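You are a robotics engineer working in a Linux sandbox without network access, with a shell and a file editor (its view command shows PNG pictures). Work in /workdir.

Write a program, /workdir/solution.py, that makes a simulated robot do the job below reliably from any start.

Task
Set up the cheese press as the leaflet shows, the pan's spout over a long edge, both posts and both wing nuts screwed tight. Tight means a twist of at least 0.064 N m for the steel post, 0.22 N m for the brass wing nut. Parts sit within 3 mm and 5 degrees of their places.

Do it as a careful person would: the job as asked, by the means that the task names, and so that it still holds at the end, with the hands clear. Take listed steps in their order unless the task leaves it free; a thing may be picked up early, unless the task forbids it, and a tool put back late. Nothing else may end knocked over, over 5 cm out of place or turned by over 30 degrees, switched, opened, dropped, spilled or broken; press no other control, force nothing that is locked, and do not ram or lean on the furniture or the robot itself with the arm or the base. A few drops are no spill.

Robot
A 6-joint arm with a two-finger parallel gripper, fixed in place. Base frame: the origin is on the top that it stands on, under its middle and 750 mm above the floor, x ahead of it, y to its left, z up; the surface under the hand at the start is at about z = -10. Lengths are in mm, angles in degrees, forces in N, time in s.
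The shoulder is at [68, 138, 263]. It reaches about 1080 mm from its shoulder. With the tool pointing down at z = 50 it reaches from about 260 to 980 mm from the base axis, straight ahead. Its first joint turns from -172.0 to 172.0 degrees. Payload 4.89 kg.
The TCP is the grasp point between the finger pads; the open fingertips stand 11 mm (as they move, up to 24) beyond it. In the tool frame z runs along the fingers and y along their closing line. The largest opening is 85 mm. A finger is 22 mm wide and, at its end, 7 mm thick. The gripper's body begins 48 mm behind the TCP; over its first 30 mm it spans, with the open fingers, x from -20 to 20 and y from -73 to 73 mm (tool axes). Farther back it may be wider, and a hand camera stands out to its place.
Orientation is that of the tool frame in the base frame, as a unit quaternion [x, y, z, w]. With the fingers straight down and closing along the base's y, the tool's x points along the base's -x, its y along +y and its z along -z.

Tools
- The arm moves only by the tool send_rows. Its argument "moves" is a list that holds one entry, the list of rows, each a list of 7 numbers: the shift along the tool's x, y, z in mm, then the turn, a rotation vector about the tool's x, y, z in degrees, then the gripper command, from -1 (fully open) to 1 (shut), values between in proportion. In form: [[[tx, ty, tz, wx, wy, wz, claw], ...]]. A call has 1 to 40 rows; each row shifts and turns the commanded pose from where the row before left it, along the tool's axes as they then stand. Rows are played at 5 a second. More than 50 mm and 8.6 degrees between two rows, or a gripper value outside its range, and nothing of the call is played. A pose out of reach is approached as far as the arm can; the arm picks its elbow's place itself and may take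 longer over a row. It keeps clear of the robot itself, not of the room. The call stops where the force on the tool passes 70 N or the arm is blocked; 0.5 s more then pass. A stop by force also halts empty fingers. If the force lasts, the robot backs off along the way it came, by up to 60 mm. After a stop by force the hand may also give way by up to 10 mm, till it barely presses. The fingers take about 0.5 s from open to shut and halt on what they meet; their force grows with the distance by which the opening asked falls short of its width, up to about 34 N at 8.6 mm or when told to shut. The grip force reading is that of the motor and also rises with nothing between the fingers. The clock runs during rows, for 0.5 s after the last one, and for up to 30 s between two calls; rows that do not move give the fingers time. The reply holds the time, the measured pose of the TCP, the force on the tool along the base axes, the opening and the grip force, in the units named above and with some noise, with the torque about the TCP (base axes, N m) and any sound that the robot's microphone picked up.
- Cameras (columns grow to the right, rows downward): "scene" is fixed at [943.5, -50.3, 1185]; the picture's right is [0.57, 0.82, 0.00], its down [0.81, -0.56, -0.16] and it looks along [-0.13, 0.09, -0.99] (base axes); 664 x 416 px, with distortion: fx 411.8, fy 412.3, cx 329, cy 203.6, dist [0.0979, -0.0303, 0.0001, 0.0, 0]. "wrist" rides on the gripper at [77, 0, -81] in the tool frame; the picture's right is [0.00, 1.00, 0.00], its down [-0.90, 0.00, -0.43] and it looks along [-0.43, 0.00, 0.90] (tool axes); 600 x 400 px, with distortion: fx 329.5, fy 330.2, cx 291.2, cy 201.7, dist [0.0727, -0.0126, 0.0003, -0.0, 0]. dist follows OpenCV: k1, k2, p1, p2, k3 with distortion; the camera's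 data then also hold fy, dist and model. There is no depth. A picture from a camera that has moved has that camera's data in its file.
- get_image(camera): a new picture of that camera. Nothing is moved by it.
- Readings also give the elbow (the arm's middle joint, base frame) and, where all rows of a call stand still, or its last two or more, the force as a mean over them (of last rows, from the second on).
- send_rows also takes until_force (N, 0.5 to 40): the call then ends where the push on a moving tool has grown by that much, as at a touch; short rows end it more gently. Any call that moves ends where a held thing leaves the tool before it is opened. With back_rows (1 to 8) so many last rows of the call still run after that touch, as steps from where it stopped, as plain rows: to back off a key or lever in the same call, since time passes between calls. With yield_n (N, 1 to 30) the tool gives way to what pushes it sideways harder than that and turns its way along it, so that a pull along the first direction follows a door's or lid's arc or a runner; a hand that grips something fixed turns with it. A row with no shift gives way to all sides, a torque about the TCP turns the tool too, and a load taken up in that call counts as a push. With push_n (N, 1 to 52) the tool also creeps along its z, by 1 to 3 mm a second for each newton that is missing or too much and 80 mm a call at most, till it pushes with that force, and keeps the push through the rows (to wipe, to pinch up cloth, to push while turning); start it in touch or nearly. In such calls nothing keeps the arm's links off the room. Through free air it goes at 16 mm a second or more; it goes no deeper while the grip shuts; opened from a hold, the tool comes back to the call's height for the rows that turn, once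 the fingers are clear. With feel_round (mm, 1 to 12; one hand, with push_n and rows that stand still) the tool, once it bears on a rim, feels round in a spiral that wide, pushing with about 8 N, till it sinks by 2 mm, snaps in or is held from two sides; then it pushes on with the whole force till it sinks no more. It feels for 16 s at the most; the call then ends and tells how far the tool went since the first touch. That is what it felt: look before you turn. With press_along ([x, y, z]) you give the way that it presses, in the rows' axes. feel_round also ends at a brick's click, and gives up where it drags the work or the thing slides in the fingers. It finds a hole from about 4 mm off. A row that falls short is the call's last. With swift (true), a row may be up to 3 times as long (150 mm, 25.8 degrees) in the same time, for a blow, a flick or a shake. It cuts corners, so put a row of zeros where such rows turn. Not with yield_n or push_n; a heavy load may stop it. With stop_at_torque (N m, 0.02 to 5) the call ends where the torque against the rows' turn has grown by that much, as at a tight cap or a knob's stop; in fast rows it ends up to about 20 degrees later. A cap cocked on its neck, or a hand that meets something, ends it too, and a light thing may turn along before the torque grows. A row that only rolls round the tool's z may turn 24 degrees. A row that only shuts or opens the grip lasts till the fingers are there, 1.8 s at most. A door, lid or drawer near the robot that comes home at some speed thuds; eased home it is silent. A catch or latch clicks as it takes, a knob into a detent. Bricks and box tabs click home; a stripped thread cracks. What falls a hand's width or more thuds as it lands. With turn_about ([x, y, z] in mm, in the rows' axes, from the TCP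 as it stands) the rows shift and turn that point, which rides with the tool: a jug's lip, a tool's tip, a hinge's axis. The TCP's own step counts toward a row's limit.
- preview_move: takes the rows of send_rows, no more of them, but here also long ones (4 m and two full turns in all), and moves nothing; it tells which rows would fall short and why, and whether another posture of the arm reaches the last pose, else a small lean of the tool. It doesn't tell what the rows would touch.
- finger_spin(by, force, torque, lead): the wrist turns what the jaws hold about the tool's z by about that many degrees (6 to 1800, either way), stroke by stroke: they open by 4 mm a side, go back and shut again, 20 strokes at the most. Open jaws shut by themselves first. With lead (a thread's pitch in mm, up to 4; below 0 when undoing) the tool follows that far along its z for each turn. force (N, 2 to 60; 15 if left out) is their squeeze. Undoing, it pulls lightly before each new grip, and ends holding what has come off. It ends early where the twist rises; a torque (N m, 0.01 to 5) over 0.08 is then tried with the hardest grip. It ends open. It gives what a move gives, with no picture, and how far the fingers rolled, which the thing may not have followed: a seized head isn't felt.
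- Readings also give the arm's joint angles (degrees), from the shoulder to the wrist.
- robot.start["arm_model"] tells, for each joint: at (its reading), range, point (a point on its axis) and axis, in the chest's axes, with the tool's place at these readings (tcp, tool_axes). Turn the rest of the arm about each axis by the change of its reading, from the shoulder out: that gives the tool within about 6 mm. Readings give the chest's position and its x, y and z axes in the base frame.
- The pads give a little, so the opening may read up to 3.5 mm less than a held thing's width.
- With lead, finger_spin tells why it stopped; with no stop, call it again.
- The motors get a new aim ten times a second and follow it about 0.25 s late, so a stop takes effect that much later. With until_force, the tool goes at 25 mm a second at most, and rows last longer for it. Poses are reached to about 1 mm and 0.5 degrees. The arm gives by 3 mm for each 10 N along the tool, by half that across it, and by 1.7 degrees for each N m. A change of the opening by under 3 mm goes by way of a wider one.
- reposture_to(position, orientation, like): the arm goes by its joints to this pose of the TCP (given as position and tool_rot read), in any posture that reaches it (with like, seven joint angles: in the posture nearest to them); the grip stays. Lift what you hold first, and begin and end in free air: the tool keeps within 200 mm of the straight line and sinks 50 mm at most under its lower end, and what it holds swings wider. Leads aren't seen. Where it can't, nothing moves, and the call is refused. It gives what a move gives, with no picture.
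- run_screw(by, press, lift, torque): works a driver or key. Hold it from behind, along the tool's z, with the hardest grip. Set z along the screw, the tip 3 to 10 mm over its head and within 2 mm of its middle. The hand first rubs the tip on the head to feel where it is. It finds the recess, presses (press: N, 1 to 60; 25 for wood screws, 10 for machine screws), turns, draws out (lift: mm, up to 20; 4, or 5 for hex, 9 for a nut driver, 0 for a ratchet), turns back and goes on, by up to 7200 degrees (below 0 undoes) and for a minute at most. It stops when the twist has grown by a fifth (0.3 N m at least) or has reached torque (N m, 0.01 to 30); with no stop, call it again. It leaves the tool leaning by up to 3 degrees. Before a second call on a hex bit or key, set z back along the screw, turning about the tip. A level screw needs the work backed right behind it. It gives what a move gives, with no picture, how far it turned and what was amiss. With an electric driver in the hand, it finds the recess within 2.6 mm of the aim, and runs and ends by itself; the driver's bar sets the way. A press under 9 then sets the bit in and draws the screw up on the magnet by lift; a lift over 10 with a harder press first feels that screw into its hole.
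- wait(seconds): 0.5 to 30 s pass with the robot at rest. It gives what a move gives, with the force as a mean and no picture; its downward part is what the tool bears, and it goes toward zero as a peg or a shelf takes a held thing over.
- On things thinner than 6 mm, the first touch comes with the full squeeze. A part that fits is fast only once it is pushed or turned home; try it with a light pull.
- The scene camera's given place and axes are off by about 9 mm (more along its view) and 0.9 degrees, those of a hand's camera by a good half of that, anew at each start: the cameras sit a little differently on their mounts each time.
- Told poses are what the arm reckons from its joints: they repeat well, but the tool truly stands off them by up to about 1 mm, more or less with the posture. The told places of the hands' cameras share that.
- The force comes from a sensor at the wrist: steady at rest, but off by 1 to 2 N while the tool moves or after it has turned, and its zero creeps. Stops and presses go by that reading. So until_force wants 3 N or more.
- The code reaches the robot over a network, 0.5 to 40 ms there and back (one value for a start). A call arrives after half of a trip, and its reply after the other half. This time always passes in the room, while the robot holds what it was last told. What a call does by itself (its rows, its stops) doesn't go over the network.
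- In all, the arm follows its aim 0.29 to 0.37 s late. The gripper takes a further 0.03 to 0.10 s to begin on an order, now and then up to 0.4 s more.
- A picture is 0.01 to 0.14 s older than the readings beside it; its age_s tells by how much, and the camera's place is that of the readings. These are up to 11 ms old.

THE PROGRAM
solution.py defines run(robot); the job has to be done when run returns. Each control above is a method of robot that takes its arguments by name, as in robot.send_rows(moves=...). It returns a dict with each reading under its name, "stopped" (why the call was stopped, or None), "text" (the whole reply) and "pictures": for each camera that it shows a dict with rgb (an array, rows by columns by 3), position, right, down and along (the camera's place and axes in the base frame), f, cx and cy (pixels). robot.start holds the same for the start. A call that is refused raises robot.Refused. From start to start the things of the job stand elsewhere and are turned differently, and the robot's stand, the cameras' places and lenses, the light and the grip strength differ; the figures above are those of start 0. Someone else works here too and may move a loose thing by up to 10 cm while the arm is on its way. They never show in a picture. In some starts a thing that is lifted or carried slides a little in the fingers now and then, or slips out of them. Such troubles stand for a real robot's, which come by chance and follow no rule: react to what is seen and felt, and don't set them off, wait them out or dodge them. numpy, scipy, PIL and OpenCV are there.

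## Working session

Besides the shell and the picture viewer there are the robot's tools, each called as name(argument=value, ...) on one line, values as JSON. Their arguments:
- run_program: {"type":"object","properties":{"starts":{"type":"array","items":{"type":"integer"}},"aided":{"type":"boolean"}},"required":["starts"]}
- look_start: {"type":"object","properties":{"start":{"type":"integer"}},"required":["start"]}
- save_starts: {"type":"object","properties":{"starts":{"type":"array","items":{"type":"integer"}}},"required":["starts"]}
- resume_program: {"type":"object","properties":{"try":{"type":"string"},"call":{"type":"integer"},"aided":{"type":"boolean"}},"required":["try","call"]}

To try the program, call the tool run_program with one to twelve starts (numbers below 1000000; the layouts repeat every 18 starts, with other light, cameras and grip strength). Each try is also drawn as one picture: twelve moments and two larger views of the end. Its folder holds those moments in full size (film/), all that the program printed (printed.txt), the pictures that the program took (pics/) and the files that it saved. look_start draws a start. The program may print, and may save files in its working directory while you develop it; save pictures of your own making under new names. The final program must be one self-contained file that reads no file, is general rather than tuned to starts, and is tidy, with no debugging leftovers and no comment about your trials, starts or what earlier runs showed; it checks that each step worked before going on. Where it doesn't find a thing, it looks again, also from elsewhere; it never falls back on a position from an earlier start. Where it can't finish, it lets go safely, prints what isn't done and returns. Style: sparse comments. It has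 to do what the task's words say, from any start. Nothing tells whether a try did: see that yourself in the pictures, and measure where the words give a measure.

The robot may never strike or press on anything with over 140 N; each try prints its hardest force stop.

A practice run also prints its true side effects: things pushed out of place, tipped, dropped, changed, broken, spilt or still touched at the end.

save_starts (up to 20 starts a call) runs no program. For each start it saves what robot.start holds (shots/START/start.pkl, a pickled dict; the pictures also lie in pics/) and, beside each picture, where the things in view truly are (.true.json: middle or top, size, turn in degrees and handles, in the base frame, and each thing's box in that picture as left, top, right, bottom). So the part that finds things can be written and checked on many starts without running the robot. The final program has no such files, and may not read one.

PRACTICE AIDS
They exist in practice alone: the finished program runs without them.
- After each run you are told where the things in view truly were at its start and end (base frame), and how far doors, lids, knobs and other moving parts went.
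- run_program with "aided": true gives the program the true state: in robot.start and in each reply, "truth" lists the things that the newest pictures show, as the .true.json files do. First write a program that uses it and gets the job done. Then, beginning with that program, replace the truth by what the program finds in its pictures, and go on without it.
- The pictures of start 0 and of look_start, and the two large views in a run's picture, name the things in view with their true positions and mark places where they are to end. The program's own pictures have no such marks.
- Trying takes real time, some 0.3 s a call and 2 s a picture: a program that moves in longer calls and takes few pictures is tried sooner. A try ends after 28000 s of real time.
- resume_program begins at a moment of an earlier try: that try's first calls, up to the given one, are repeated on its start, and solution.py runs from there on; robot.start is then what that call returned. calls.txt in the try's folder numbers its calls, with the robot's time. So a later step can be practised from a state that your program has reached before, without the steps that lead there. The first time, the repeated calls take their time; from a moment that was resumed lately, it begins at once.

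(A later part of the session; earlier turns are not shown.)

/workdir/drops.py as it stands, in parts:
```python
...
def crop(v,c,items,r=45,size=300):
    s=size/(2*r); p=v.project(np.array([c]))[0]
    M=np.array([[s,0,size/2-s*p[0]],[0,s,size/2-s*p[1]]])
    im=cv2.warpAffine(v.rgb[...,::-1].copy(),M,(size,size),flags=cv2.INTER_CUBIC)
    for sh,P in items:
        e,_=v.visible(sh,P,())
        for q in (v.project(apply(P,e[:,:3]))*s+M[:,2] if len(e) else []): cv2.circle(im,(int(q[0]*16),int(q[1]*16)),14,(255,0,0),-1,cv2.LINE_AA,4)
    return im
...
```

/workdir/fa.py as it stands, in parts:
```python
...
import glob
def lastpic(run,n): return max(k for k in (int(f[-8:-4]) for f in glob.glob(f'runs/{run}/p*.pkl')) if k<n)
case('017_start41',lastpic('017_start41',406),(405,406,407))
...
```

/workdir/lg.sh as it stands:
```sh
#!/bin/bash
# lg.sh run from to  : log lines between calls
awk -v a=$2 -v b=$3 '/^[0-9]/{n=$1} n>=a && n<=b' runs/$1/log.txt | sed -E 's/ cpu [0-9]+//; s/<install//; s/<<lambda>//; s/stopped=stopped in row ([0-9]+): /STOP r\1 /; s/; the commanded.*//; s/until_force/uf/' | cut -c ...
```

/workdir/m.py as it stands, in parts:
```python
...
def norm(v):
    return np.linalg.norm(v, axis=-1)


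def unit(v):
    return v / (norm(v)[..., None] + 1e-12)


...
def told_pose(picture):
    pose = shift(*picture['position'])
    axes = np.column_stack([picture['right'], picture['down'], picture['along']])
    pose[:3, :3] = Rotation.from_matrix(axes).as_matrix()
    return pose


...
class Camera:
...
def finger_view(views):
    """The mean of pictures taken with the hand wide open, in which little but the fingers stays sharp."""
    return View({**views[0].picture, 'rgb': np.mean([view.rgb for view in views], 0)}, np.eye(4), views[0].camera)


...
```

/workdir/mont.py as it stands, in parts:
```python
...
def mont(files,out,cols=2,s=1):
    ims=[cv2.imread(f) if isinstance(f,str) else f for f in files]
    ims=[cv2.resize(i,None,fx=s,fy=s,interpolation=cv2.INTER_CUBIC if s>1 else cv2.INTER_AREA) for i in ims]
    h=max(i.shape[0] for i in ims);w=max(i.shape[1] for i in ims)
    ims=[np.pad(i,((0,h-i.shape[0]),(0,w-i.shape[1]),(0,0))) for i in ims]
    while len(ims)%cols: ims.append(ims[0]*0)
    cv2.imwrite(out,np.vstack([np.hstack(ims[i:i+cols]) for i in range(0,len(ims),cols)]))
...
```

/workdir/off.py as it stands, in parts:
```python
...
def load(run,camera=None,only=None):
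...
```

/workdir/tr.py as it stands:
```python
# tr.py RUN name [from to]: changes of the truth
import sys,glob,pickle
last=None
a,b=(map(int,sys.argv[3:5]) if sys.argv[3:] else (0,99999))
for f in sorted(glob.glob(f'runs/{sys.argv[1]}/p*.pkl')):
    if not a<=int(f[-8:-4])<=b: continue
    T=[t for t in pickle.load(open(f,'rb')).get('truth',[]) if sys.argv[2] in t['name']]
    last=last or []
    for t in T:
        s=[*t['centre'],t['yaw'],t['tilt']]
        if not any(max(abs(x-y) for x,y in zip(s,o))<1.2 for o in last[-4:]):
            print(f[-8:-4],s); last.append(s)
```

run_program(starts=[143,137,90,91,92,93,94,97,98,99,100,101], aided=true)

```text
start 143: the program ran to its end; ended at 1735 s after 1058 calls; force stops 0; side effects: none; picture: runs/027_start143/film.png
truly, at the start (base frame, mm): marble press bed middle [632.0, 85.0, 19.0], turned 43.0 degrees; drip pan middle [342.0, -276.0, 18.0], turned 42.0 degrees; cheese mold middle [523.0, -134.0, 43.0], turned 42.0 degrees; follower disc middle [392.0, -110.0, 25.0], turned 42.0 degrees; pusher block middle [459.0, -224.0, 31.0], turned 42.0 degrees; maple press bar middle [918.0, 185.0, 24.0], turned 45.0 degrees; coil spring middle [760.0, 202.0, 24.0], turned 45.0 degrees; coil spring middle [799.0, 240.0, 24.0], turned 45.0 degrees; walnut yoke middle [873.0, 231.0, 22.0], turned 45.0 degrees; brass washer middle [1032.0, 302.0, 18.0], turned 45.0 degrees; brass washer middle [989.0, 344.0, 18.0], turned 45.0 degrees; steel post middle [840.0, 376.0, 101.0], turned 45.0 degrees; brass wing nut middle [849.0, 290.0, 19.0], turned 45.0 degrees; steel post middle [897.0, 433.0, 101.0], turned 45.0 degrees; brass wing nut middle [909.0, 350.0, 19.0], turned 45.0 degrees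; cheese press leaflet middle [332.0, 305.0, 133.0], turned 56.0 degrees
truly, at the end (base frame, mm): marble press bed middle [632.0, 85.0, 19.0], turned 43.0 degrees; drip pan middle [625.0, 94.0, 35.0], turned -137.0 degrees; cheese mold middle [632.0, 87.0, 64.0], turned 84.0 degrees; follower disc middle [632.0, 87.0, 87.0], turned 55.0 degrees; pusher block middle [632.0, 86.0, 103.0], turned 55.0 degrees; maple press bar middle [631.0, 85.0, 133.0], turned 43.0 degrees; walnut yoke middle [631.0, 86.0, 179.0], turned 43.0 degrees; brass washer middle [701.0, 151.0, 187.0], turned -32.0 degrees; brass washer middle [562.0, 21.0, 188.0], turned -32.0 degrees; steel post middle [562.0, 21.0, 118.0], turned -2.0 degrees; brass wing nut middle [562.0, 21.0, 201.0], turned -102.0 degrees; steel post middle [701.0, 150.0, 118.0], turned -32.0 degrees; brass wing nut middle [701.0, 150.0, 201.0], turned -152.0 degrees
[1058] done cpu 183

start 137: the program ran to its end; ended at 1353 s after 819 calls; force stops 0; side effects: none; picture: runs/027_start137/film.png
truly, at the start (base frame, mm): marble press bed middle [656.0, 57.0, 19.0], turned 48.0 degrees; drip pan middle [370.0, -276.0, 18.0], turned 46.0 degrees; cheese mold middle [539.0, -120.0, 43.0], turned 46.0 degrees; follower disc middle [407.0, -106.0, 25.0], turned 46.0 degrees; pusher block middle [482.0, -215.0, 31.0], turned 46.0 degrees; maple press bar middle [918.0, 185.0, 24.0], turned 45.0 degrees; coil spring middle [760.0, 201.0, 24.0], turned 45.0 degrees; coil spring middle [799.0, 240.0, 24.0], turned 45.0 degrees; walnut yoke middle [873.0, 230.0, 22.0], turned 45.0 degrees; brass washer middle [1032.0, 302.0, 18.0], turned 45.0 degrees; brass washer middle [989.0,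 344.0, 18.0], turned 45.0 degrees; steel post middle [840.0, 376.0, 101.0], turned 45.0 degrees; brass wing nut middle [849.0, 290.0, 19.0], turned 45.0 degrees; steel post middle [897.0, 433.0, 101.0], turned 45.0 degrees; brass wing nut middle [909.0, 350.0, 19.0], turned 45.0 degrees; cheese press leaflet middle [314.0, 309.0, 133.0], turned 29.0 degrees
truly, at the end (base frame, mm): marble press bed middle [655.0, 58.0, 19.0], turned 47.0 degrees; drip pan middle [663.0, 49.0, 35.0], turned 48.0 degrees; cheese mold middle [655.0, 58.0, 64.0], turned 152.0 degrees; follower disc middle [655.0, 58.0, 87.0], turned 63.0 degrees; pusher block middle [655.0, 58.0, 103.0], turned 63.0 degrees; maple press bar middle [654.0, 58.0, 133.0], turned 47.0 degrees; walnut yoke middle [654.0, 58.0, 179.0], turned 47.0 degrees; brass washer middle [719.0, 128.0, 187.0], turned -28.0 degrees; brass washer middle [590.0, -13.0, 188.0], turned -61.0 degrees; steel post middle [591.0, -12.0, 118.0], turned 2.0 degrees; brass wing nut middle [591.0, -12.0, 201.0], turned -93.0 degrees; steel post middle [720.0, 127.0, 118.0], turned -27.0 degrees; brass wing nut middle [720.0, 127.0, 201.0], turned -136.0 degrees
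[819] done cpu 128

start 90: the program ran to its end; ended at 179 s after 72 calls; force stops 0; side effects: none; picture: runs/027_start90/film.png
truly, at the start (base frame, mm): marble press bed middle [710.0, -43.0, 9.0], turned 95.0 degrees; drip pan middle [821.0, -488.0, 8.0], turned 95.0 degrees; cheese mold middle [813.0, -257.0, 33.0], turned 95.0 degrees; follower disc middle [716.0, -349.0, 15.0], turned 95.0 degrees; pusher block middle [848.0, -363.0, 21.0], turned 95.0 degrees; maple press bar middle [868.0, 230.0, 14.0], turned 90.0 degrees; coil spring middle [745.0, 130.0, 14.0], turned 90.0 degrees; coil spring middle [745.0, 185.0, 14.0], turned 90.0 degrees; walnut yoke middle [804.0, 230.0, 12.0], turned 90.0 degrees; brass washer middle [866.0, 393.0, 8.0], turned 90.0 degrees; brass washer middle [806.0, 393.0, 8.0], turned 90.0 degrees; steel post middle [678.0, 310.0, 91.0], turned 90.0 degrees; brass wing nut middle [745.0, 255.0, 9.0], turned 90.0 degrees; steel post middle [678.0, 390.0, 91.0], turned 90.0 degrees; brass wing nut middle [745.0, 340.0, 9.0], turned 90.0 degrees; cheese press leaflet middle [361.0, -150.0, 123.0], turned 90.0 degrees
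truly, at the end (base frame, mm): marble press bed middle [710.0, -43.0, 9.0], turned 95.0 degrees; drip pan middle [821.0, -488.0, 8.0], turned 95.0 degrees; cheese mold middle [813.0, -257.0, 33.0], turned 95.0 degrees; follower disc middle [716.0, -349.0, 15.0], turned 95.0 degrees; pusher block middle [848.0, -363.0, 21.0], turned 95.0 degrees; maple press bar middle [868.0, 230.0, 14.0], turned 90.0 degrees; coil spring middle [745.0, 130.0, 14.0], turned 90.0 degrees; coil spring middle [745.0, 185.0, 14.0], turned 90.0 degrees; walnut yoke middle [804.0, 230.0, 12.0], turned 90.0 degrees; brass washer middle [866.0, 396.0, 8.0], turned 89.0 degrees; brass washer middle [806.0, 393.0, 8.0], turned 90.0 degrees; brass wing nut middle [745.0, 255.0, 9.0], turned 90.0 degrees; brass wing nut middle [745.0, 340.0, 9.0], turned 90.0 degrees; press parts board middle [773.0, 265.0, 0.0], turned 90.0 degrees
[41] staged
[65] held well
[72] Not done: post, post, pan, mold, follower, pusher, bar, spring, spring, yoke, washer, washer, nut, nut, tightening the nuts cpu 63

start 91: the program ran to its end; ended at 300 s after 112 calls; force stops 0; side effects: none; picture: runs/027_start91/film.png
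truly, at the start (base frame, mm): marble press bed middle [622.0, 95.0, 19.0], turned 42.0 degrees; drip pan middle [348.0, -269.0, 18.0], turned 45.0 degrees; cheese mold middle [522.0, -117.0, 43.0], turned 45.0 degrees; follower disc middle [389.0, -100.0, 25.0], turned 45.0 degrees; pusher block middle [462.0, -211.0, 31.0], turned 45.0 degrees; maple press bar middle [918.0, 185.0, 24.0], turned 45.0 degrees; coil spring middle [760.0, 202.0, 24.0], turned 45.0 degrees; coil spring middle [799.0, 240.0, 24.0], turned 45.0 degrees; walnut yoke middle [873.0, 231.0, 22.0], turned 45.0 degrees; brass washer middle [1032.0, 302.0, 18.0], turned 45.0 degrees; brass washer middle [989.0, 344.0, 18.0], turned 45.0 degrees; steel post middle [840.0, 376.0, 101.0], turned 45.0 degrees; brass wing nut middle [849.0, 290.0, 19.0], turned 45.0 degrees; steel post middle [897.0, 433.0, 101.0], turned 45.0 degrees; brass wing nut middle [909.0, 350.0, 19.0], turned 45.0 degrees; cheese press leaflet middle [329.0, 294.0, 133.0], turned 59.0 degrees
truly, at the end (base frame, mm): marble press bed middle [622.0, 95.0, 19.0], turned 42.0 degrees; drip pan middle [348.0, -269.0, 18.0], turned 45.0 degrees; cheese mold middle [522.0, -117.0, 43.0], turned 45.0 degrees; follower disc middle [389.0, -100.0, 25.0], turned 45.0 degrees; pusher block middle [462.0, -211.0, 31.0], turned 45.0 degrees; maple press bar middle [918.0, 185.0, 24.0], turned 45.0 degrees; coil spring middle [760.0, 202.0, 24.0], turned 45.0 degrees; walnut yoke middle [873.0, 231.0, 22.0], turned 45.0 degrees; brass washer middle [1032.0, 302.0, 18.0], turned 45.0 degrees; brass washer middle [991.0, 345.0, 18.0], turned 45.0 degrees; steel post middle [897.0, 433.0, 101.0], turned 45.0 degrees; brass wing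 nut middle [909.0, 350.0, 19.0], turned 45.0 degrees; press parts board middle [875.0, 277.0, 10.0], turned 45.0 degrees
[82] staged
[106] held well
[112] Not done: post, post, pan, mold, follower, pusher, bar, spring, spring, yoke, washer, washer, nut, nut, tightening the nuts cpu 116

start 92: the program ran to its end; ended at 101 s after 32 calls; force stops 0; side effects: none; picture: runs/027_start92/film.png
truly, at the start (base frame, mm): marble press bed middle [735.0, -50.0, 9.0], turned 90.0 degrees; drip pan middle [802.0, -496.0, 8.0], turned 93.0 degrees; cheese mold middle [803.0, -266.0, 33.0], turned 93.0 degrees; follower disc middle [702.0, -354.0, 15.0], turned 93.0 degrees; pusher block middle [834.0, -372.0, 21.0], turned 93.0 degrees; maple press bar middle [868.0, 230.0, 14.0], turned 90.0 degrees; coil spring middle [745.0, 130.0, 14.0], turned 90.0 degrees; coil spring middle [745.0, 185.0, 14.0], turned 90.0 degrees; walnut yoke middle [804.0, 230.0, 12.0], turned 90.0 degrees; brass washer middle [866.0, 393.0, 8.0], turned 90.0 degrees; brass washer middle [806.0, 393.0, 8.0], turned 90.0 degrees; steel post middle [678.0, 310.0, 91.0], turned 90.0 degrees; brass wing nut middle [745.0, 255.0, 9.0], turned 90.0 degrees; steel post middle [678.0, 390.0, 91.0], turned 90.0 degrees; brass wing nut middle [745.0, 340.0, 9.0], turned 90.0 degrees; gingham napkin middle [291.0, 347.0, 10.0], its own corners [[385.0, 295.0, -9.0], [348.0, 393.0, -9.0], [285.0, 472.0, -9.0], [173.0, 292.0, -8.0]], 23% lying open
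truly, at the end (base frame, mm): marble press bed middle [735.0, -50.0, 9.0], turned 90.0 degrees; drip pan middle [802.0, -496.0, 8.0], turned 93.0 degrees; follower disc middle [702.0, -354.0, 15.0], turned 93.0 degrees; pusher block middle [834.0, -372.0, 21.0], turned 93.0 degrees; maple press bar middle [868.0, 230.0, 14.0], turned 90.0 degrees; coil spring middle [682.0, 168.0, 14.0], turned 102.0 degrees; coil spring middle [745.0, 185.0, 14.0], turned 90.0 degrees; walnut yoke middle [804.0, 230.0, 12.0], turned 90.0 degrees; brass washer middle [866.0, 393.0, 8.0], turned 90.0 degrees; brass washer middle [806.0, 393.0, 8.0], turned 90.0 degrees; steel post middle [678.0, 310.0, 91.0], turned 90.0 degrees; brass wing nut middle [745.0, 255.0, 9.0], turned 90.0 degrees; steel post middle [678.0, 390.0, 91.0], turned 90.0 degrees; brass wing nut middle [745.0, 340.0, 9.0], turned 90.0 degrees; press parts board middle [773.0, 265.0, 0.0], turned 90.0 degrees; cheese press leaflet middle [373.0, -7.0, 123.0], turned 109.0 degrees
[32] Stopped: it is not where it was
[32] Not done: post, post, pan, mold, follower, pusher, bar, spring, spring, yoke, washer, washer, nut, nut, tightening the nuts cpu 48

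start 93: the program ran to its end; ended at 1734 s after 913 calls; force stops 0; side effects: none; picture: runs/027_start93/film.png
truly, at the start (base frame, mm): marble press bed middle [733.0, -39.0, 9.0], turned 88.0 degrees; drip pan middle [815.0, -486.0, 8.0], turned 99.0 degrees; cheese mold middle [793.0, -256.0, 33.0], turned 99.0 degrees; follower disc middle [702.0, -354.0, 15.0], turned 99.0 degrees; pusher block middle [834.0, -359.0, 21.0], turned 99.0 degrees; maple press bar middle [868.0, 230.0, 14.0], turned 90.0 degrees; coil spring middle [745.0, 130.0, 14.0], turned 90.0 degrees; coil spring middle [745.0, 185.0, 14.0], turned 90.0 degrees; walnut yoke middle [804.0, 230.0, 12.0], turned 90.0 degrees; brass washer middle [866.0, 393.0, 8.0], turned 90.0 degrees; brass washer middle [806.0, 393.0, 8.0], turned 90.0 degrees; steel post middle [678.0, 310.0, 91.0], turned 90.0 degrees; brass wing nut middle [745.0, 255.0, 9.0], turned 90.0 degrees; steel post middle [678.0, 390.0, 91.0], turned 90.0 degrees; brass wing nut middle [745.0, 340.0, 9.0], turned 90.0 degrees; gingham napkin middle [291.0, 347.0, 10.0], its own corners [[385.0, 295.0, -9.0], [348.0, 394.0, -9.0], [285.0, 472.0, -9.0], [173.0, 292.0, -8.0]], 23% lying open
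truly, at the end (base frame, mm): marble press bed middle [733.0, -39.0, 9.0], turned 88.0 degrees; drip pan middle [721.0, -39.0, 25.0], turned -92.0 degrees; cheese mold middle [732.0, -40.0, 54.0], turned 66.0 degrees; follower disc middle [733.0, -40.0, 78.0], turned 126.0 degrees; pusher block middle [733.0, -40.0, 93.0], turned -90.0 degrees; maple press bar middle [732.0, -40.0, 124.0], turned -92.0 degrees; walnut yoke middle [733.0, -40.0, 170.0], turned -92.0 degrees; brass washer middle [736.0, 56.0, 178.0], turned 44.0 degrees; brass washer middle [729.0, -134.0, 178.0], turned 28.0 degrees; steel post middle [729.0, -134.0, 108.0], turned 58.0 degrees; brass wing nut middle [736.0, 56.0, 200.0], turned -153.0 degrees; steel post middle [736.0, 56.0, 108.0], turned 58.0 degrees; brass wing nut middle [729.0, -134.0, 200.0], turned -2.0 degrees
[171] fitting the pan: DROP at [-200.  135.  110.]
[291] fitting the pusher: DROP at [ -0. 118. 146.]
[320] fitting the pusher: it has to be taken in another way
[455] fitting the spring: DROP at [ 95. 135. 255.]
[666] fitting the washer: DROP at [302.  27.  62.]
[793] fitting the nut: DROP at [224. 101.  43.]
[913] Not done: tightening the nuts cpu 407

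start 94: the program ran to its end; ended at 1708 s after 846 calls; force stops 0; side effects: none; picture: runs/027_start94/film.png
truly, at the start (base frame, mm): marble press bed middle [746.0, -48.0, 9.0], turned 91.0 degrees; drip pan middle [796.0, -501.0, 8.0], turned 83.0 degrees; cheese mold middle [839.0, -274.0, 33.0], turned 83.0 degrees; follower disc middle [724.0, -342.0, 15.0], turned 83.0 degrees; pusher block middle [850.0, -385.0, 21.0], turned 83.0 degrees; maple press bar middle [868.0, 230.0, 14.0], turned 90.0 degrees; coil spring middle [745.0, 130.0, 14.0], turned 90.0 degrees; coil spring middle [745.0, 185.0, 14.0], turned 90.0 degrees; walnut yoke middle [804.0, 230.0, 12.0], turned 90.0 degrees; brass washer middle [866.0, 393.0, 8.0], turned 90.0 degrees; brass washer middle [806.0, 393.0, 8.0], turned 90.0 degrees; steel post middle [678.0, 310.0, 91.0], turned 90.0 degrees; brass wing nut middle [745.0, 255.0, 9.0], turned 90.0 degrees; steel post middle [678.0, 390.0, 91.0], turned 90.0 degrees; brass wing nut middle [745.0, 340.0, 9.0], turned 90.0 degrees; cheese press leaflet middle [358.0, 1.0, 123.0], turned 79.0 degrees
truly, at the end (base frame, mm): marble press bed middle [746.0, -48.0, 9.0], turned 91.0 degrees; drip pan middle [757.0, -48.0, 25.0], turned 91.0 degrees; cheese mold middle [746.0, -48.0, 54.0], turned 139.0 degrees; follower disc middle [746.0, -48.0, 78.0], turned 118.0 degrees; pusher block middle [746.0, -48.0, 93.0], turned 114.0 degrees; maple press bar middle [746.0, -47.0, 124.0], turned -89.0 degrees; walnut yoke middle [745.0, -49.0, 170.0], turned -89.0 degrees; brass washer middle [743.0, 48.0, 178.0], turned -38.0 degrees; brass washer middle [747.0, -143.0, 178.0], turned 28.0 degrees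; steel post middle [747.0, -143.0, 108.0], turned 61.0 degrees; brass wing nut middle [744.0, 47.0, 200.0], turned 1.0 degrees; steel post middle [744.0, 47.0, 108.0], turned 61.0 degrees; brass wing nut middle [747.0, -143.0, 200.0], turned 2.0 degrees
[224] fitting the mold: DROP at [-200.  135.   85.]
[283] fitting the follower: DROP at [ -0. 165. 119.]
[403] fitting the spring: DROP at [-95. 113. 253.]
[497] fitting the yoke: DROP at [168. -56. 267.]
[523] fitting the yoke: the fingers met something
[547] fitting the yoke: the fingers met something
[608] fitting the washer: DROP at [  3. 136.  62.]
[670] fitting the washer: DROP at [312.   3.  62.]
[700] fitting the washer: it has to be taken in another way
[766] fitting the nut: DROP at [-95. 136.  62.]
[846] Not done: tightening the nuts cpu 573

start 97: the program ran to its end; ended at 849 s after 418 calls; force stops 0; side effects: none; picture: runs/027_start97/film.png
truly, at the start (base frame, mm): marble press bed middle [631.0, 83.0, 19.0], turned 46.0 degrees; drip pan middle [337.0, -269.0, 18.0], turned 39.0 degrees; cheese mold middle [523.0, -133.0, 43.0], turned 39.0 degrees; follower disc middle [393.0, -104.0, 25.0], turned 39.0 degrees; pusher block middle [455.0, -221.0, 31.0], turned 39.0 degrees; maple press bar middle [918.0, 185.0, 24.0], turned 45.0 degrees; coil spring middle [760.0, 201.0, 24.0], turned 45.0 degrees; coil spring middle [799.0, 240.0, 24.0], turned 45.0 degrees; walnut yoke middle [873.0, 230.0, 22.0], turned 45.0 degrees; brass washer middle [1032.0, 302.0, 18.0], turned 45.0 degrees; brass washer middle [989.0, 344.0, 18.0], turned 45.0 degrees; steel post middle [840.0, 376.0, 101.0], turned 45.0 degrees; brass wing nut middle [849.0, 290.0, 19.0], turned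 45.0 degrees; steel post middle [897.0, 433.0, 101.0], turned 45.0 degrees; brass wing nut middle [909.0, 350.0, 19.0], turned 45.0 degrees; cheese press leaflet middle [408.0, 377.0, 133.0], turned 33.0 degrees
truly, at the end (base frame, mm): marble press bed middle [631.0, 84.0, 19.0], turned 46.0 degrees; drip pan middle [639.0, 76.0, 35.0], turned 46.0 degrees; cheese mold middle [631.0, 84.0, 64.0], turned 86.0 degrees; follower disc middle [495.0, 266.0, 20.0], turned 40.0 degrees; pusher block middle [455.0, -221.0, 31.0], turned 39.0 degrees; maple press bar middle [918.0, 185.0, 24.0], turned 45.0 degrees; coil spring middle [760.0, 201.0, 24.0], turned 45.0 degrees; coil spring middle [799.0, 240.0, 24.0], turned 45.0 degrees; walnut yoke middle [873.0, 230.0, 22.0], turned 45.0 degrees; brass washer middle [1032.0, 302.0, 18.0], turned 45.0 degrees; brass washer middle [989.0, 344.0, 18.0], turned 45.0 degrees; steel post middle [565.0, 15.0, 118.0], turned 1.0 degrees; brass wing nut middle [849.0, 290.0, 19.0], turned 45.0 degrees; steel post middle [697.0, 152.0, 118.0], turned -29.0 degrees; brass wing nut middle [909.0, 350.0, 19.0], turned 45.0 degrees
[225] fitting the follower: DROP at [  0.  47. 133.]
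[252] fitting the follower: the fingers did not close on it
[279] fitting the follower: the fingers did not close on it
[306] fitting the follower: the fingers did not close on it
[333] fitting the follower: the fingers did not close on it
[360] fitting the follower: the fingers did not close on it
[387] fitting the follower: the fingers did not close on it
[414] fitting the follower: the fingers did not close on it
[418] Stopped: fitting the follower failed
[418] Not done: follower, pusher, bar, spring, spring, yoke, washer, washer, nut, nut, tightening the nuts cpu 239

start 98: the program ran to its end; ended at 1400 s after 1001 calls; force stops 0; side effects: press spring2 is still touched; picture: runs/027_start98/film.png
truly, at the start (base frame, mm): marble press bed middle [649.0, 66.0, 19.0], turned 48.0 degrees; drip pan middle [370.0, -277.0, 18.0], turned 47.0 degrees; cheese mold middle [536.0, -118.0, 43.0], turned 47.0 degrees; follower disc middle [403.0, -107.0, 25.0], turned 47.0 degrees; pusher block middle [481.0, -214.0, 31.0], turned 47.0 degrees; maple press bar middle [918.0, 185.0, 24.0], turned 45.0 degrees; coil spring middle [760.0, 202.0, 24.0], turned 45.0 degrees; coil spring middle [799.0, 240.0, 24.0], turned 45.0 degrees; walnut yoke middle [873.0, 231.0, 22.0], turned 45.0 degrees; brass washer middle [1032.0, 302.0, 18.0], turned 45.0 degrees; brass washer middle [989.0, 344.0, 18.0], turned 45.0 degrees; steel post middle [840.0, 376.0, 101.0], turned 45.0 degrees; brass wing nut middle [849.0, 290.0, 19.0], turned 45.0 degrees; steel post middle [897.0, 433.0, 101.0], turned 45.0 degrees; brass wing nut middle [909.0, 350.0, 19.0], turned 45.0 degrees; curd board middle [416.0, -173.0, 4.0], turned 47.0 degrees
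truly, at the end (base frame, mm): marble press bed middle [649.0, 66.0, 19.0], turned 48.0 degrees; drip pan middle [659.0, 58.0, 35.0], turned 48.0 degrees; cheese mold middle [650.0, 65.0, 64.0], turned 154.0 degrees; follower disc middle [650.0, 65.0, 88.0], turned 67.0 degrees; pusher block middle [650.0, 65.0, 103.0], turned -48.0 degrees; maple press bar middle [650.0, 66.0, 134.0], turned 49.0 degrees; coil spring middle [584.0, -5.0, 157.0], turned 154.0 degrees; coil spring middle [712.0, 136.0, 230.0], turned 121.0 degrees; walnut yoke middle [873.0, 231.0, 22.0], turned 45.0 degrees; brass washer middle [1032.0, 302.0, 18.0], turned 45.0 degrees; brass washer middle [989.0, 344.0, 18.0], turned 45.0 degrees; brass wing nut middle [849.0, 290.0, 19.0], turned 45.0 degrees; steel post middle [712.0, 136.0, 118.0], turned -27.0 degrees; brass wing nut middle [909.0, 350.0, 19.0], turned 45.0 degrees; press parts board middle [875.0, 277.0, 10.0], turned 45.0 degrees; cheese press leaflet middle [378.0, 369.0, 133.0], turned 52.0 degrees
[175] fitting the pan: DROP at [-266.   96.  110.]
[235] fitting the mold: DROP at [-200.  145.   69.]
[296] fitting the follower: DROP at [-293.   67.   69.]
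[357] fitting the pusher: DROP at [-25. 135.  44.]
[418] fitting the bar: DROP at [ 268. -121.   94.]
[479] fitting the spring: DROP at [-22. 135.  55.]
[539] fitting the spring: there is no free way for the arm
[567] fitting the spring: the fingers did not close on it
[678] fitting the spring: there is no way to grip it
[1001] Stopped: call cap
[1001] Not done: spring, yoke, washer, washer, nut, nut, tightening the nuts cpu 425

start 99: the program ran to its end; ended at 1774 s after 945 calls; force stops 0; side effects: none; picture: runs/027_start99/film.png
truly, at the start (base frame, mm): marble press bed middle [632.0, 79.0, 19.0], turned 47.0 degrees; drip pan middle [368.0, -280.0, 18.0], turned 44.0 degrees; cheese mold middle [543.0, -129.0, 43.0], turned 44.0 degrees; follower disc middle [411.0, -111.0, 25.0], turned 44.0 degrees; pusher block middle [482.0, -223.0, 31.0], turned 44.0 degrees; maple press bar middle [918.0, 185.0, 24.0], turned 45.0 degrees; coil spring middle [760.0, 202.0, 24.0], turned 45.0 degrees; coil spring middle [799.0, 240.0, 24.0], turned 45.0 degrees; walnut yoke middle [873.0, 231.0, 22.0], turned 45.0 degrees; brass washer middle [1032.0, 302.0, 18.0], turned 45.0 degrees; brass washer middle [989.0, 344.0, 18.0], turned 45.0 degrees; steel post middle [840.0, 376.0, 101.0], turned 45.0 degrees; brass wing nut middle [849.0, 290.0, 19.0], turned 45.0 degrees; steel post middle [897.0, 433.0, 101.0], turned 45.0 degrees; brass wing nut middle [909.0, 350.0, 19.0], turned 45.0 degrees; curd board middle [420.0, -178.0, 4.0], turned 44.0 degrees
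truly, at the end (base frame, mm): marble press bed middle [632.0, 79.0, 19.0], turned 47.0 degrees; drip pan middle [639.0, 70.0, 35.0], turned 47.0 degrees; cheese mold middle [632.0, 79.0, 64.0], turned 91.0 degrees; follower disc middle [632.0, 79.0, 88.0], turned 62.0 degrees; pusher block middle [632.0, 79.0, 103.0], turned 62.0 degrees; maple press bar middle [631.0, 78.0, 134.0], turned 48.0 degrees; walnut yoke middle [632.0, 79.0, 180.0], turned -132.0 degrees; brass washer middle [696.0, 149.0, 188.0], turned -26.0 degrees; brass washer middle [567.0, 9.0, 188.0], turned -10.0 degrees; steel post middle [567.0, 9.0, 118.0], turned 2.0 degrees; brass wing nut middle [567.0, 9.0, 210.0], turned -42.0 degrees; steel post middle [696.0, 148.0, 118.0], turned -28.0 degrees; brass wing nut middle [696.0, 148.0, 210.0], turned -43.0 degrees
[365] fitting the spring: DROP at [-96. 135. 155.]
[449] fitting the spring: there is no way to grip it
[631] fitting the yoke: DROP at [175. -47. 240.]
[725] fitting the washer: DROP at [301.  28.  89.]
[818] fitting the nut: DROP at [-96. 135. 208.]
[878] fitting the nut: DROP at [204. 132.  44.]
[945] Not done: tightening the nuts cpu 561

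start 100: the program ran to its end; ended at 1353 s after 548 calls; force stops 0; side effects: none; picture: runs/027_start100/film.png
truly, at the start (base frame, mm): marble press bed middle [783.0, -39.0, 9.0], turned 91.0 degrees; drip pan middle [805.0, -482.0, 8.0], turned 92.0 degrees; cheese mold middle [811.0, -252.0, 33.0], turned 92.0 degrees; follower disc middle [709.0, -337.0, 15.0], turned 92.0 degrees; pusher block middle [839.0, -359.0, 21.0], turned 92.0 degrees; maple press bar middle [868.0, 230.0, 14.0], turned 90.0 degrees; coil spring middle [745.0, 130.0, 14.0], turned 90.0 degrees; coil spring middle [745.0, 185.0, 14.0], turned 90.0 degrees; walnut yoke middle [804.0, 230.0, 12.0], turned 90.0 degrees; brass washer middle [866.0, 393.0, 8.0], turned 90.0 degrees; brass washer middle [806.0, 393.0, 8.0], turned 90.0 degrees; steel post middle [678.0, 310.0, 91.0], turned 90.0 degrees; brass wing nut middle [745.0, 255.0, 9.0], turned 90.0 degrees; steel post middle [678.0, 390.0, 91.0], turned 90.0 degrees; brass wing nut middle [745.0, 340.0, 9.0], turned 90.0 degrees; cheese press leaflet middle [385.0, -141.0, 123.0], turned 104.0 degrees
truly, at the end (base frame, mm): marble press bed middle [783.0, -39.0, 9.0], turned 91.0 degrees; drip pan middle [795.0, -38.0, 25.0], turned 91.0 degrees; cheese mold middle [784.0, -38.0, 54.0], turned 64.0 degrees; follower disc middle [783.0, -39.0, 78.0], turned 122.0 degrees; pusher block middle [782.0, -40.0, 93.0], turned 123.0 degrees; maple press bar middle [782.0, -40.0, 124.0], turned 91.0 degrees; coil spring middle [781.0, 57.0, 148.0], turned 151.0 degrees; coil spring middle [785.0, -134.0, 148.0], turned 32.0 degrees; walnut yoke middle [884.0, 67.0, 5.0], turned 112.0 degrees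; brass washer middle [866.0, 393.0, 8.0], turned 90.0 degrees; brass washer middle [806.0, 393.0, 8.0], turned 90.0 degrees; steel post middle [784.0, -134.0, 108.0], turned 61.0 degrees; brass wing nut middle [745.0, 255.0, 9.0], turned 90.0 degrees; steel post middle [781.0, 56.0, 108.0], turned 61.0 degrees; brass wing nut middle [745.0, 340.0, 9.0], turned 90.0 degrees
[175] fitting the pan: DROP at [-444.   -3.   86.]
[416] fitting the yoke: DROP at [ 55. -17. 240.]
[437] fitting the yoke: there is no way to grip it
[455] fitting the yoke: there is no way to grip it
[473] fitting the yoke: there is no way to grip it
[491] fitting the yoke: there is no way to grip it
[509] fitting the yoke: there is no way to grip it
[527] fitting the yoke: there is no way to grip it
[545] fitting the yoke: there is no way to grip it
[548] Stopped: fitting the yoke failed
[548] Not done: yoke, washer, washer, nut, nut, tightening the nuts cpu 846

start 101: the program ran to its end; ended at 1269 s after 679 calls; force stops 0; side effects: none; picture: runs/027_start101/film.png
truly, at the start (base frame, mm): marble press bed middle [656.0, 57.0, 19.0], turned 48.0 degrees; drip pan middle [370.0, -276.0, 18.0], turned 46.0 degrees; cheese mold middle [539.0, -120.0, 43.0], turned 46.0 degrees; follower disc middle [407.0, -106.0, 25.0], turned 46.0 degrees; pusher block middle [482.0, -215.0, 31.0], turned 46.0 degrees; maple press bar middle [918.0, 185.0, 24.0], turned 45.0 degrees; coil spring middle [760.0, 202.0, 24.0], turned 45.0 degrees; coil spring middle [799.0, 240.0, 24.0], turned 45.0 degrees; walnut yoke middle [873.0, 231.0, 22.0], turned 45.0 degrees; brass washer middle [1032.0, 302.0, 18.0], turned 45.0 degrees; brass washer middle [989.0, 344.0, 18.0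], turned 45.0 degrees; steel post middle [840.0, 376.0, 101.0], turned 45.0 degrees; brass wing nut middle [849.0, 290.0, 19.0], turned 45.0 degrees; steel post middle [897.0, 433.0, 101.0], turned 45.0 degrees; brass wing nut middle [909.0, 350.0, 19.0], turned 45.0 degrees; curd board middle [419.0, -173.0, 4.0], turned 46.0 degrees
truly, at the end (base frame, mm): marble press bed middle [656.0, 57.0, 19.0], turned 48.0 degrees; drip pan middle [664.0, 49.0, 35.0], turned 48.0 degrees; cheese mold middle [656.0, 57.0, 64.0], turned 153.0 degrees; follower disc middle [656.0, 57.0, 88.0], turned 64.0 degrees; pusher block middle [656.0, 57.0, 103.0], turned 63.0 degrees; maple press bar middle [657.0, 58.0, 134.0], turned 48.0 degrees; walnut yoke middle [656.0, 58.0, 180.0], turned 48.0 degrees; brass washer middle [720.0, 128.0, 188.0], turned -27.0 degrees; brass washer middle [592.0, -13.0, 188.0], turned -60.0 degrees; steel post middle [592.0, -13.0, 118.0], turned 2.0 degrees; brass wing nut middle [592.0, -13.0, 210.0], turned -42.0 degrees; steel post middle [720.0, 127.0, 118.0], turned -22.0 degrees; brass wing nut middle [720.0, 127.0, 210.0], turned -42.0 degrees
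[361] fitting the spring: DROP at [-95.  90. 250.]
[477] fitting the yoke: DROP at [275. -42.  95.]
[598] fitting the nut: DROP at [126. 135.  46.]
[679] Not done: tightening the nuts cpu 272
```

```bash
cd /workdir; cp final_025.py solution.py; echo 143; grep -E 'twist<holds|wrench_foot ' runs/027_start143/log.txt | grep -E '^[0-9]+ [0-9.]+ twist<holds|## wrench' | awk '{for(i=1;i<=NF;i++) if($i=="tz") printf "%s ", $(i+1); if($2=="wrench_foot") print $3}'; grep -E '^[0-9]+ [0-9.]+ twist<(turn_until|idle)|aim_wings' runs/027_start143/log.txt | tail -120| awk '{for(i=1;i<=NF;i++) if($i=="tz" && NR%2) printf "%s/%s ", $(i+1),$(i+3); if($2=="aim_wings") print "|"}'; echo 101; python3 tr.py 027_start101 post | tail -8;  grep -E '^[0-9]+ [0-9.]+ twist<(holds|idle)|## wrench' runs/027_start101/log.txt | cut -c1-130; for s in 97 98 100; do echo == $s; done; python3 tr.py 027_start97 follower | tail -3; python3 tr.py 027_start100 yoke | tail -2; python3 tr.py 027_start98 spring 470 1001 | head -20
```

```text
143
True
True
|
|
|
|
|
|
|
|
|
|
|
|
|
|
|
|
|
|
|
|
|
|
|
|
|
|
|
|
|
|
|
|
|
|
|
|
|
101
0002 [840.0, 376.0, 101.0, 45.0, 0]
0002 [897.0, 433.0, 101.0, 45.0, 0]
0038 [590.0, -11.0, 161.0, 2.0, 0]
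0113 [592.0, -13.0, 118.0, 2.0, 0]
0130 [720.0, 127.0, 162.0, -28.0, 0]
0195 [720.0, 127.0, 118.0, -22.0, 0]
  ## wrench_foot True cpu 48
  ## wrench_foot True cpu 52
== 97
== 98
== 100
0002 [393.0, -104.0, 25.0, 39.0, 0]
0229 [495.0, 266.0, 20.0, 40.0, 149]
0002 [804.0, 230.0, 12.0, 90.0, 0]
0421 [884.0, 67.0, 5.0, 112.0, 176]
0470 [760.0, 202.0, 24.0, 45.0, 0]
0470 [799.0, 240.0, 24.0, 45.0, 0]
0484 [559.0, 146.0, 10.0, -86.0, 90]
0515 [585.0, -5.0, 258.0, 153.0, 0]
0528 [584.0, -5.0, 157.0, 154.0, 1]
0548 [561.0, 145.0, 10.0, 100.0, 90]
0998 [712.0, 137.0, 255.0, 121.0, 180]
```

```bash
cd /workdir && ./lg.sh 027_start97 243 253 150; ./lg.sh 027_start100 430 438 150; grep -E 'choose|pinpoint|track_load|!!|polish|inspect' runs/027_start98/log.txt | sed -E 's/ cpu [0-9]+//' | cut -c1-150 | awk '/DROP at \[-22/{f=1} f' | head -40; cat > fc.py <<'E'
# closest pictures of a fallen thing
from ex import *
ims=[]
for a in sys.argv[1:]:
    run,name,lo,hi=a.split(':'); c=[]
    for f in sorted(glob.glob(f'runs/{run}/p*.pkl')):
        n=int(f[-8:-4])
        if not int(lo)<=n<=int(hi): continue
        o=pickle.load(open(f,'rb'))
        for t in o.get('truth',[]):
            if name in t['name'] and 'wrist' in o['pictures']:
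                p=o['pictures']['wrist']; d=np.subtract(t['centre'],p['position'])
                c.append((norm(d)*(1+3*(1-unit(d)@p['along'])),n,t['centre'],o['state']['mount'],o['stack']))
    c.sort(key=lambda x:x[0]); print(a,[x[1] for x in c[:3]])
    for _,n,ce,mo,_ in c[:3]:
        ims.append(crop(load('runs/'+run,Camera(mo),[n])[0],ce,[],150,340))
mont(ims,'v/a.png',3,1)
E
python3 fc.py 027_start97:follower:226:252 027_start100:yoke:417:437 027_start98:spring:480:539 027_start98:spring:700:1001
```

```text
244 481.0 _capped<follow<go [632.9 97.9 245.0] F [1.1 0.2 1.0] tz -0.08 o 85.1 j6 103.4 
245 PIC wrist look<views_around<examine
  ## locate follower views 3 0.46/0.90 t2 e242 T149; 0.30/0.93 t20 e240 T149; 0.23/0.84 t21 e245 T149; 0.22/0.76 t15 e230 T149
  ## polish follower 0.46/0.90 t2 e242 T149
  ## polish follower 0.46/0.90 t2 e242 T149
  ## polish follower 0.29/0.87 t21 e242 T149
  ## choose follower 0 at [629.7  84.1  90.6] lean 0 [ -5.1 109.5  -5.1] in 0 w 25.8 c 1
246 498.5 _capped<grip<pick [632.9 97.8 245.0] F [1.22 0.35 1.02] tz -0.07 o 43.6 j6 103.3 
248 502.6 _capped<follow<go [629.8 84.3 182.6] F [-1.6 -0.8 0.0] tz 0.05 o 43.6 j6 -4.9 
249 PIC wrist pick<_dropping_pick
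  ## pinpoint follower 0.62/0.84 [629.5  84.3  90.6] ERR [ 134.5 -181.7  113.6] yaw -40.0 tilt 149
250 505.3 _capped<probe<pick uf=7 [629.4 84.8 133.9] F [0.1 -0.2 -0.2] tz 0.02 o 43.6 j6 -5.1 
251 506.6 _capped<probe<pick uf=7 [629.2 84.7 127.2] F [-0.3 -0.1 0.3] tz -0.02 o 43.6 j6 -5.0 
252 507.9 _capped<grip<take [629.3 84.7 127.2] F [-0.1 0.02 0.01] tz -0.02 o 0.0 j6 -4.8 
  !! fitting the follower: the fingers did not close on it
253 509.3 _capped<follow<withdraw [629.4 84.8 148.5] F [0.3 0.3 -0.4] tz -0.04 o 0.0 j6 -4.8 
430 867.4 _capped<follow<go [920.4 103.0 220.9] F [-5.1 -9.1 0.1] tz 0.04 o 84.8 j6 134.5 
431 PIC wrist look<views_around<examine
433 871.2 _capped<follow<go [860.0 110.8 221.4] F [-3.7 -7.1 0.1] tz 0.11 o 84.8 j6 59.3 
434 PIC wrist look<views_around<examine
436 874.9 _capped<follow<go [836.0 54.9 220.4] F [-1.8 -3.3 0.0] tz 0.06 o 84.8 j6 -21.6 
437 PIC wrist look<views_around<examine
  ## locate yoke views 3 0.50/1.00 t3 e2 T176; 0.34/1.00 t4 e25 T176; 0.30/1.00 t4 e11 T176; 0.26/1.00 t4 e39 T176
  ## polish yoke 0.66/1.00 t5 e1 T176
  ## polish yoke 0.34/1.00 t4 e25 T176
  ## polish yoke 0.65/1.00 t5 e1 T176
  ## choose hook failed TypeError("'NoneType' object is not subscriptable")
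  !! fitting the yoke: there is no way to grip it
  !! fitting the spring: DROP at [-22. 135.  55.]
  ## polish spring 0.48/1.00 t89 e3 T90
  ## polish spring 0.53/1.00 t96 e1 T90
  ## choose spring -1 at [759.5 200.4   7.9] lean 0 [  5.4  82.3 140.4] in 0 w 20.2 c 13
  ## pinpoint spring 0.68/1.00 [760.3 201.3   7.9] ERR [ 0.3 -0.7 -0.1] yaw -45.0 tilt 0
  ## pinpoint spring 0.66/1.00 [759.7 200.5   7.9] ERR [-0.3 -1.5 -0.1] yaw -45.0 tilt 0
  ## track_load spring 0.50/0.56 slid 0.50/0.53 d [ 0.  -0.1  0. ] [0. 0. 0.] ERR [ 1.3 -1.  -0.4] yaw -45.0 tilt 0
528 PIC wrist look<close_views<inspect
531 PIC wrist look<close_views<inspect
  ## inspect spring 0.53/0.89 off [-1.2 -0.2  2.1] ERR [ 0.7 -0.6  1.9] yaw -45.5 tilt 1 True 
  ## choose spring 1 at [574.4 149.8  12.2] lean 42 [ -3.4 140.7 169.4] in 54 w 20.2 c 45
  ## pinpoint spring 0.42/1.00 [574.6 149.2  12.2] ERR [15.6  3.2 12.2] yaw 5.7 tilt 90
  !! fitting the spring: there is no free way for the arm
  ## polish spring 0.37/1.00 t80 e216 T90
  ## polish spring 0.20/1.00 t3 e233 T90
  ## polish spring 0.45/1.00 t89 e206 T90
  ## choose spring 1 at [408.  299.3  51.7] lean 49 [  1.3 119.1  36.6] in 40 w 20.2 c 41
  ## pinpoint spring 0.33/1.00 [408.3 299.5  51.7] ERR [-152.7  154.5   53.7] yaw -60.0 tilt 90
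  !! fitting the spring: the fingers did not close on it
  ## polish spring 0.30/1.00 t4 e238 T90
  ## polish spring 0.29/1.00 t1 e208 T90
  ## polish spring 0.20/1.00 t79 e254 T90
  ## polish spring 0.41/1.00 t8 e225 T90
  ## polish spring 0.21/1.00 t92 e301 T90
  ## polish spring 0.47/1.00 t82 e248 T90
  ## choose hook failed TypeError("'NoneType' object is not subscriptable")
  !! fitting the spring: there is no way to grip it
  ## polish spring 0.30/1.00 t12 e353 T90
  ## polish spring 0.32/1.00 t24 e324 T90
  ## polish spring 0.34/1.00 t16 e351 T90
  ## polish spring 0.17/1.00 t0 e382 T90
  ## polish spring 0.28/1.00 t88 e392 T90
  ## polish spring 0.21/1.00 t16 e362 T90
  ## polish spring 0.58/1.00 t90 e1 T90
  ## polish spring 0.41/1.00 t94 e10 T90
  ## polish spring 0.57/1.00 t86 e1 T90
  ## choose spring 1 at [576.9 147.4  10.5] lean 35 [ -2.4 139.4 -10.3] in 55 w 20.2 c 44
  ## pinpoint spring 0.49/1.00 [576.6 147.1  10.5] ERR [15.6  2.1 12.5] yaw -0.9 tilt 90
  ## track_load spring 0.57/0.54 slid 0.59/0.54 d [ 0.  0. -0.] [-0. -0. -0.] ERR [ 0.  -0.3  1.3] yaw -72.8 tilt 180
  !! Stopped: call cap
027_start97:follower:226:252 [239, 233, 236]
027_start100:yoke:417:437 [437, 431, 434]
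027_start98:spring:480:539 [515, 507, 535]
027_start98:spring:700:1001 [998, 991, 984]
```

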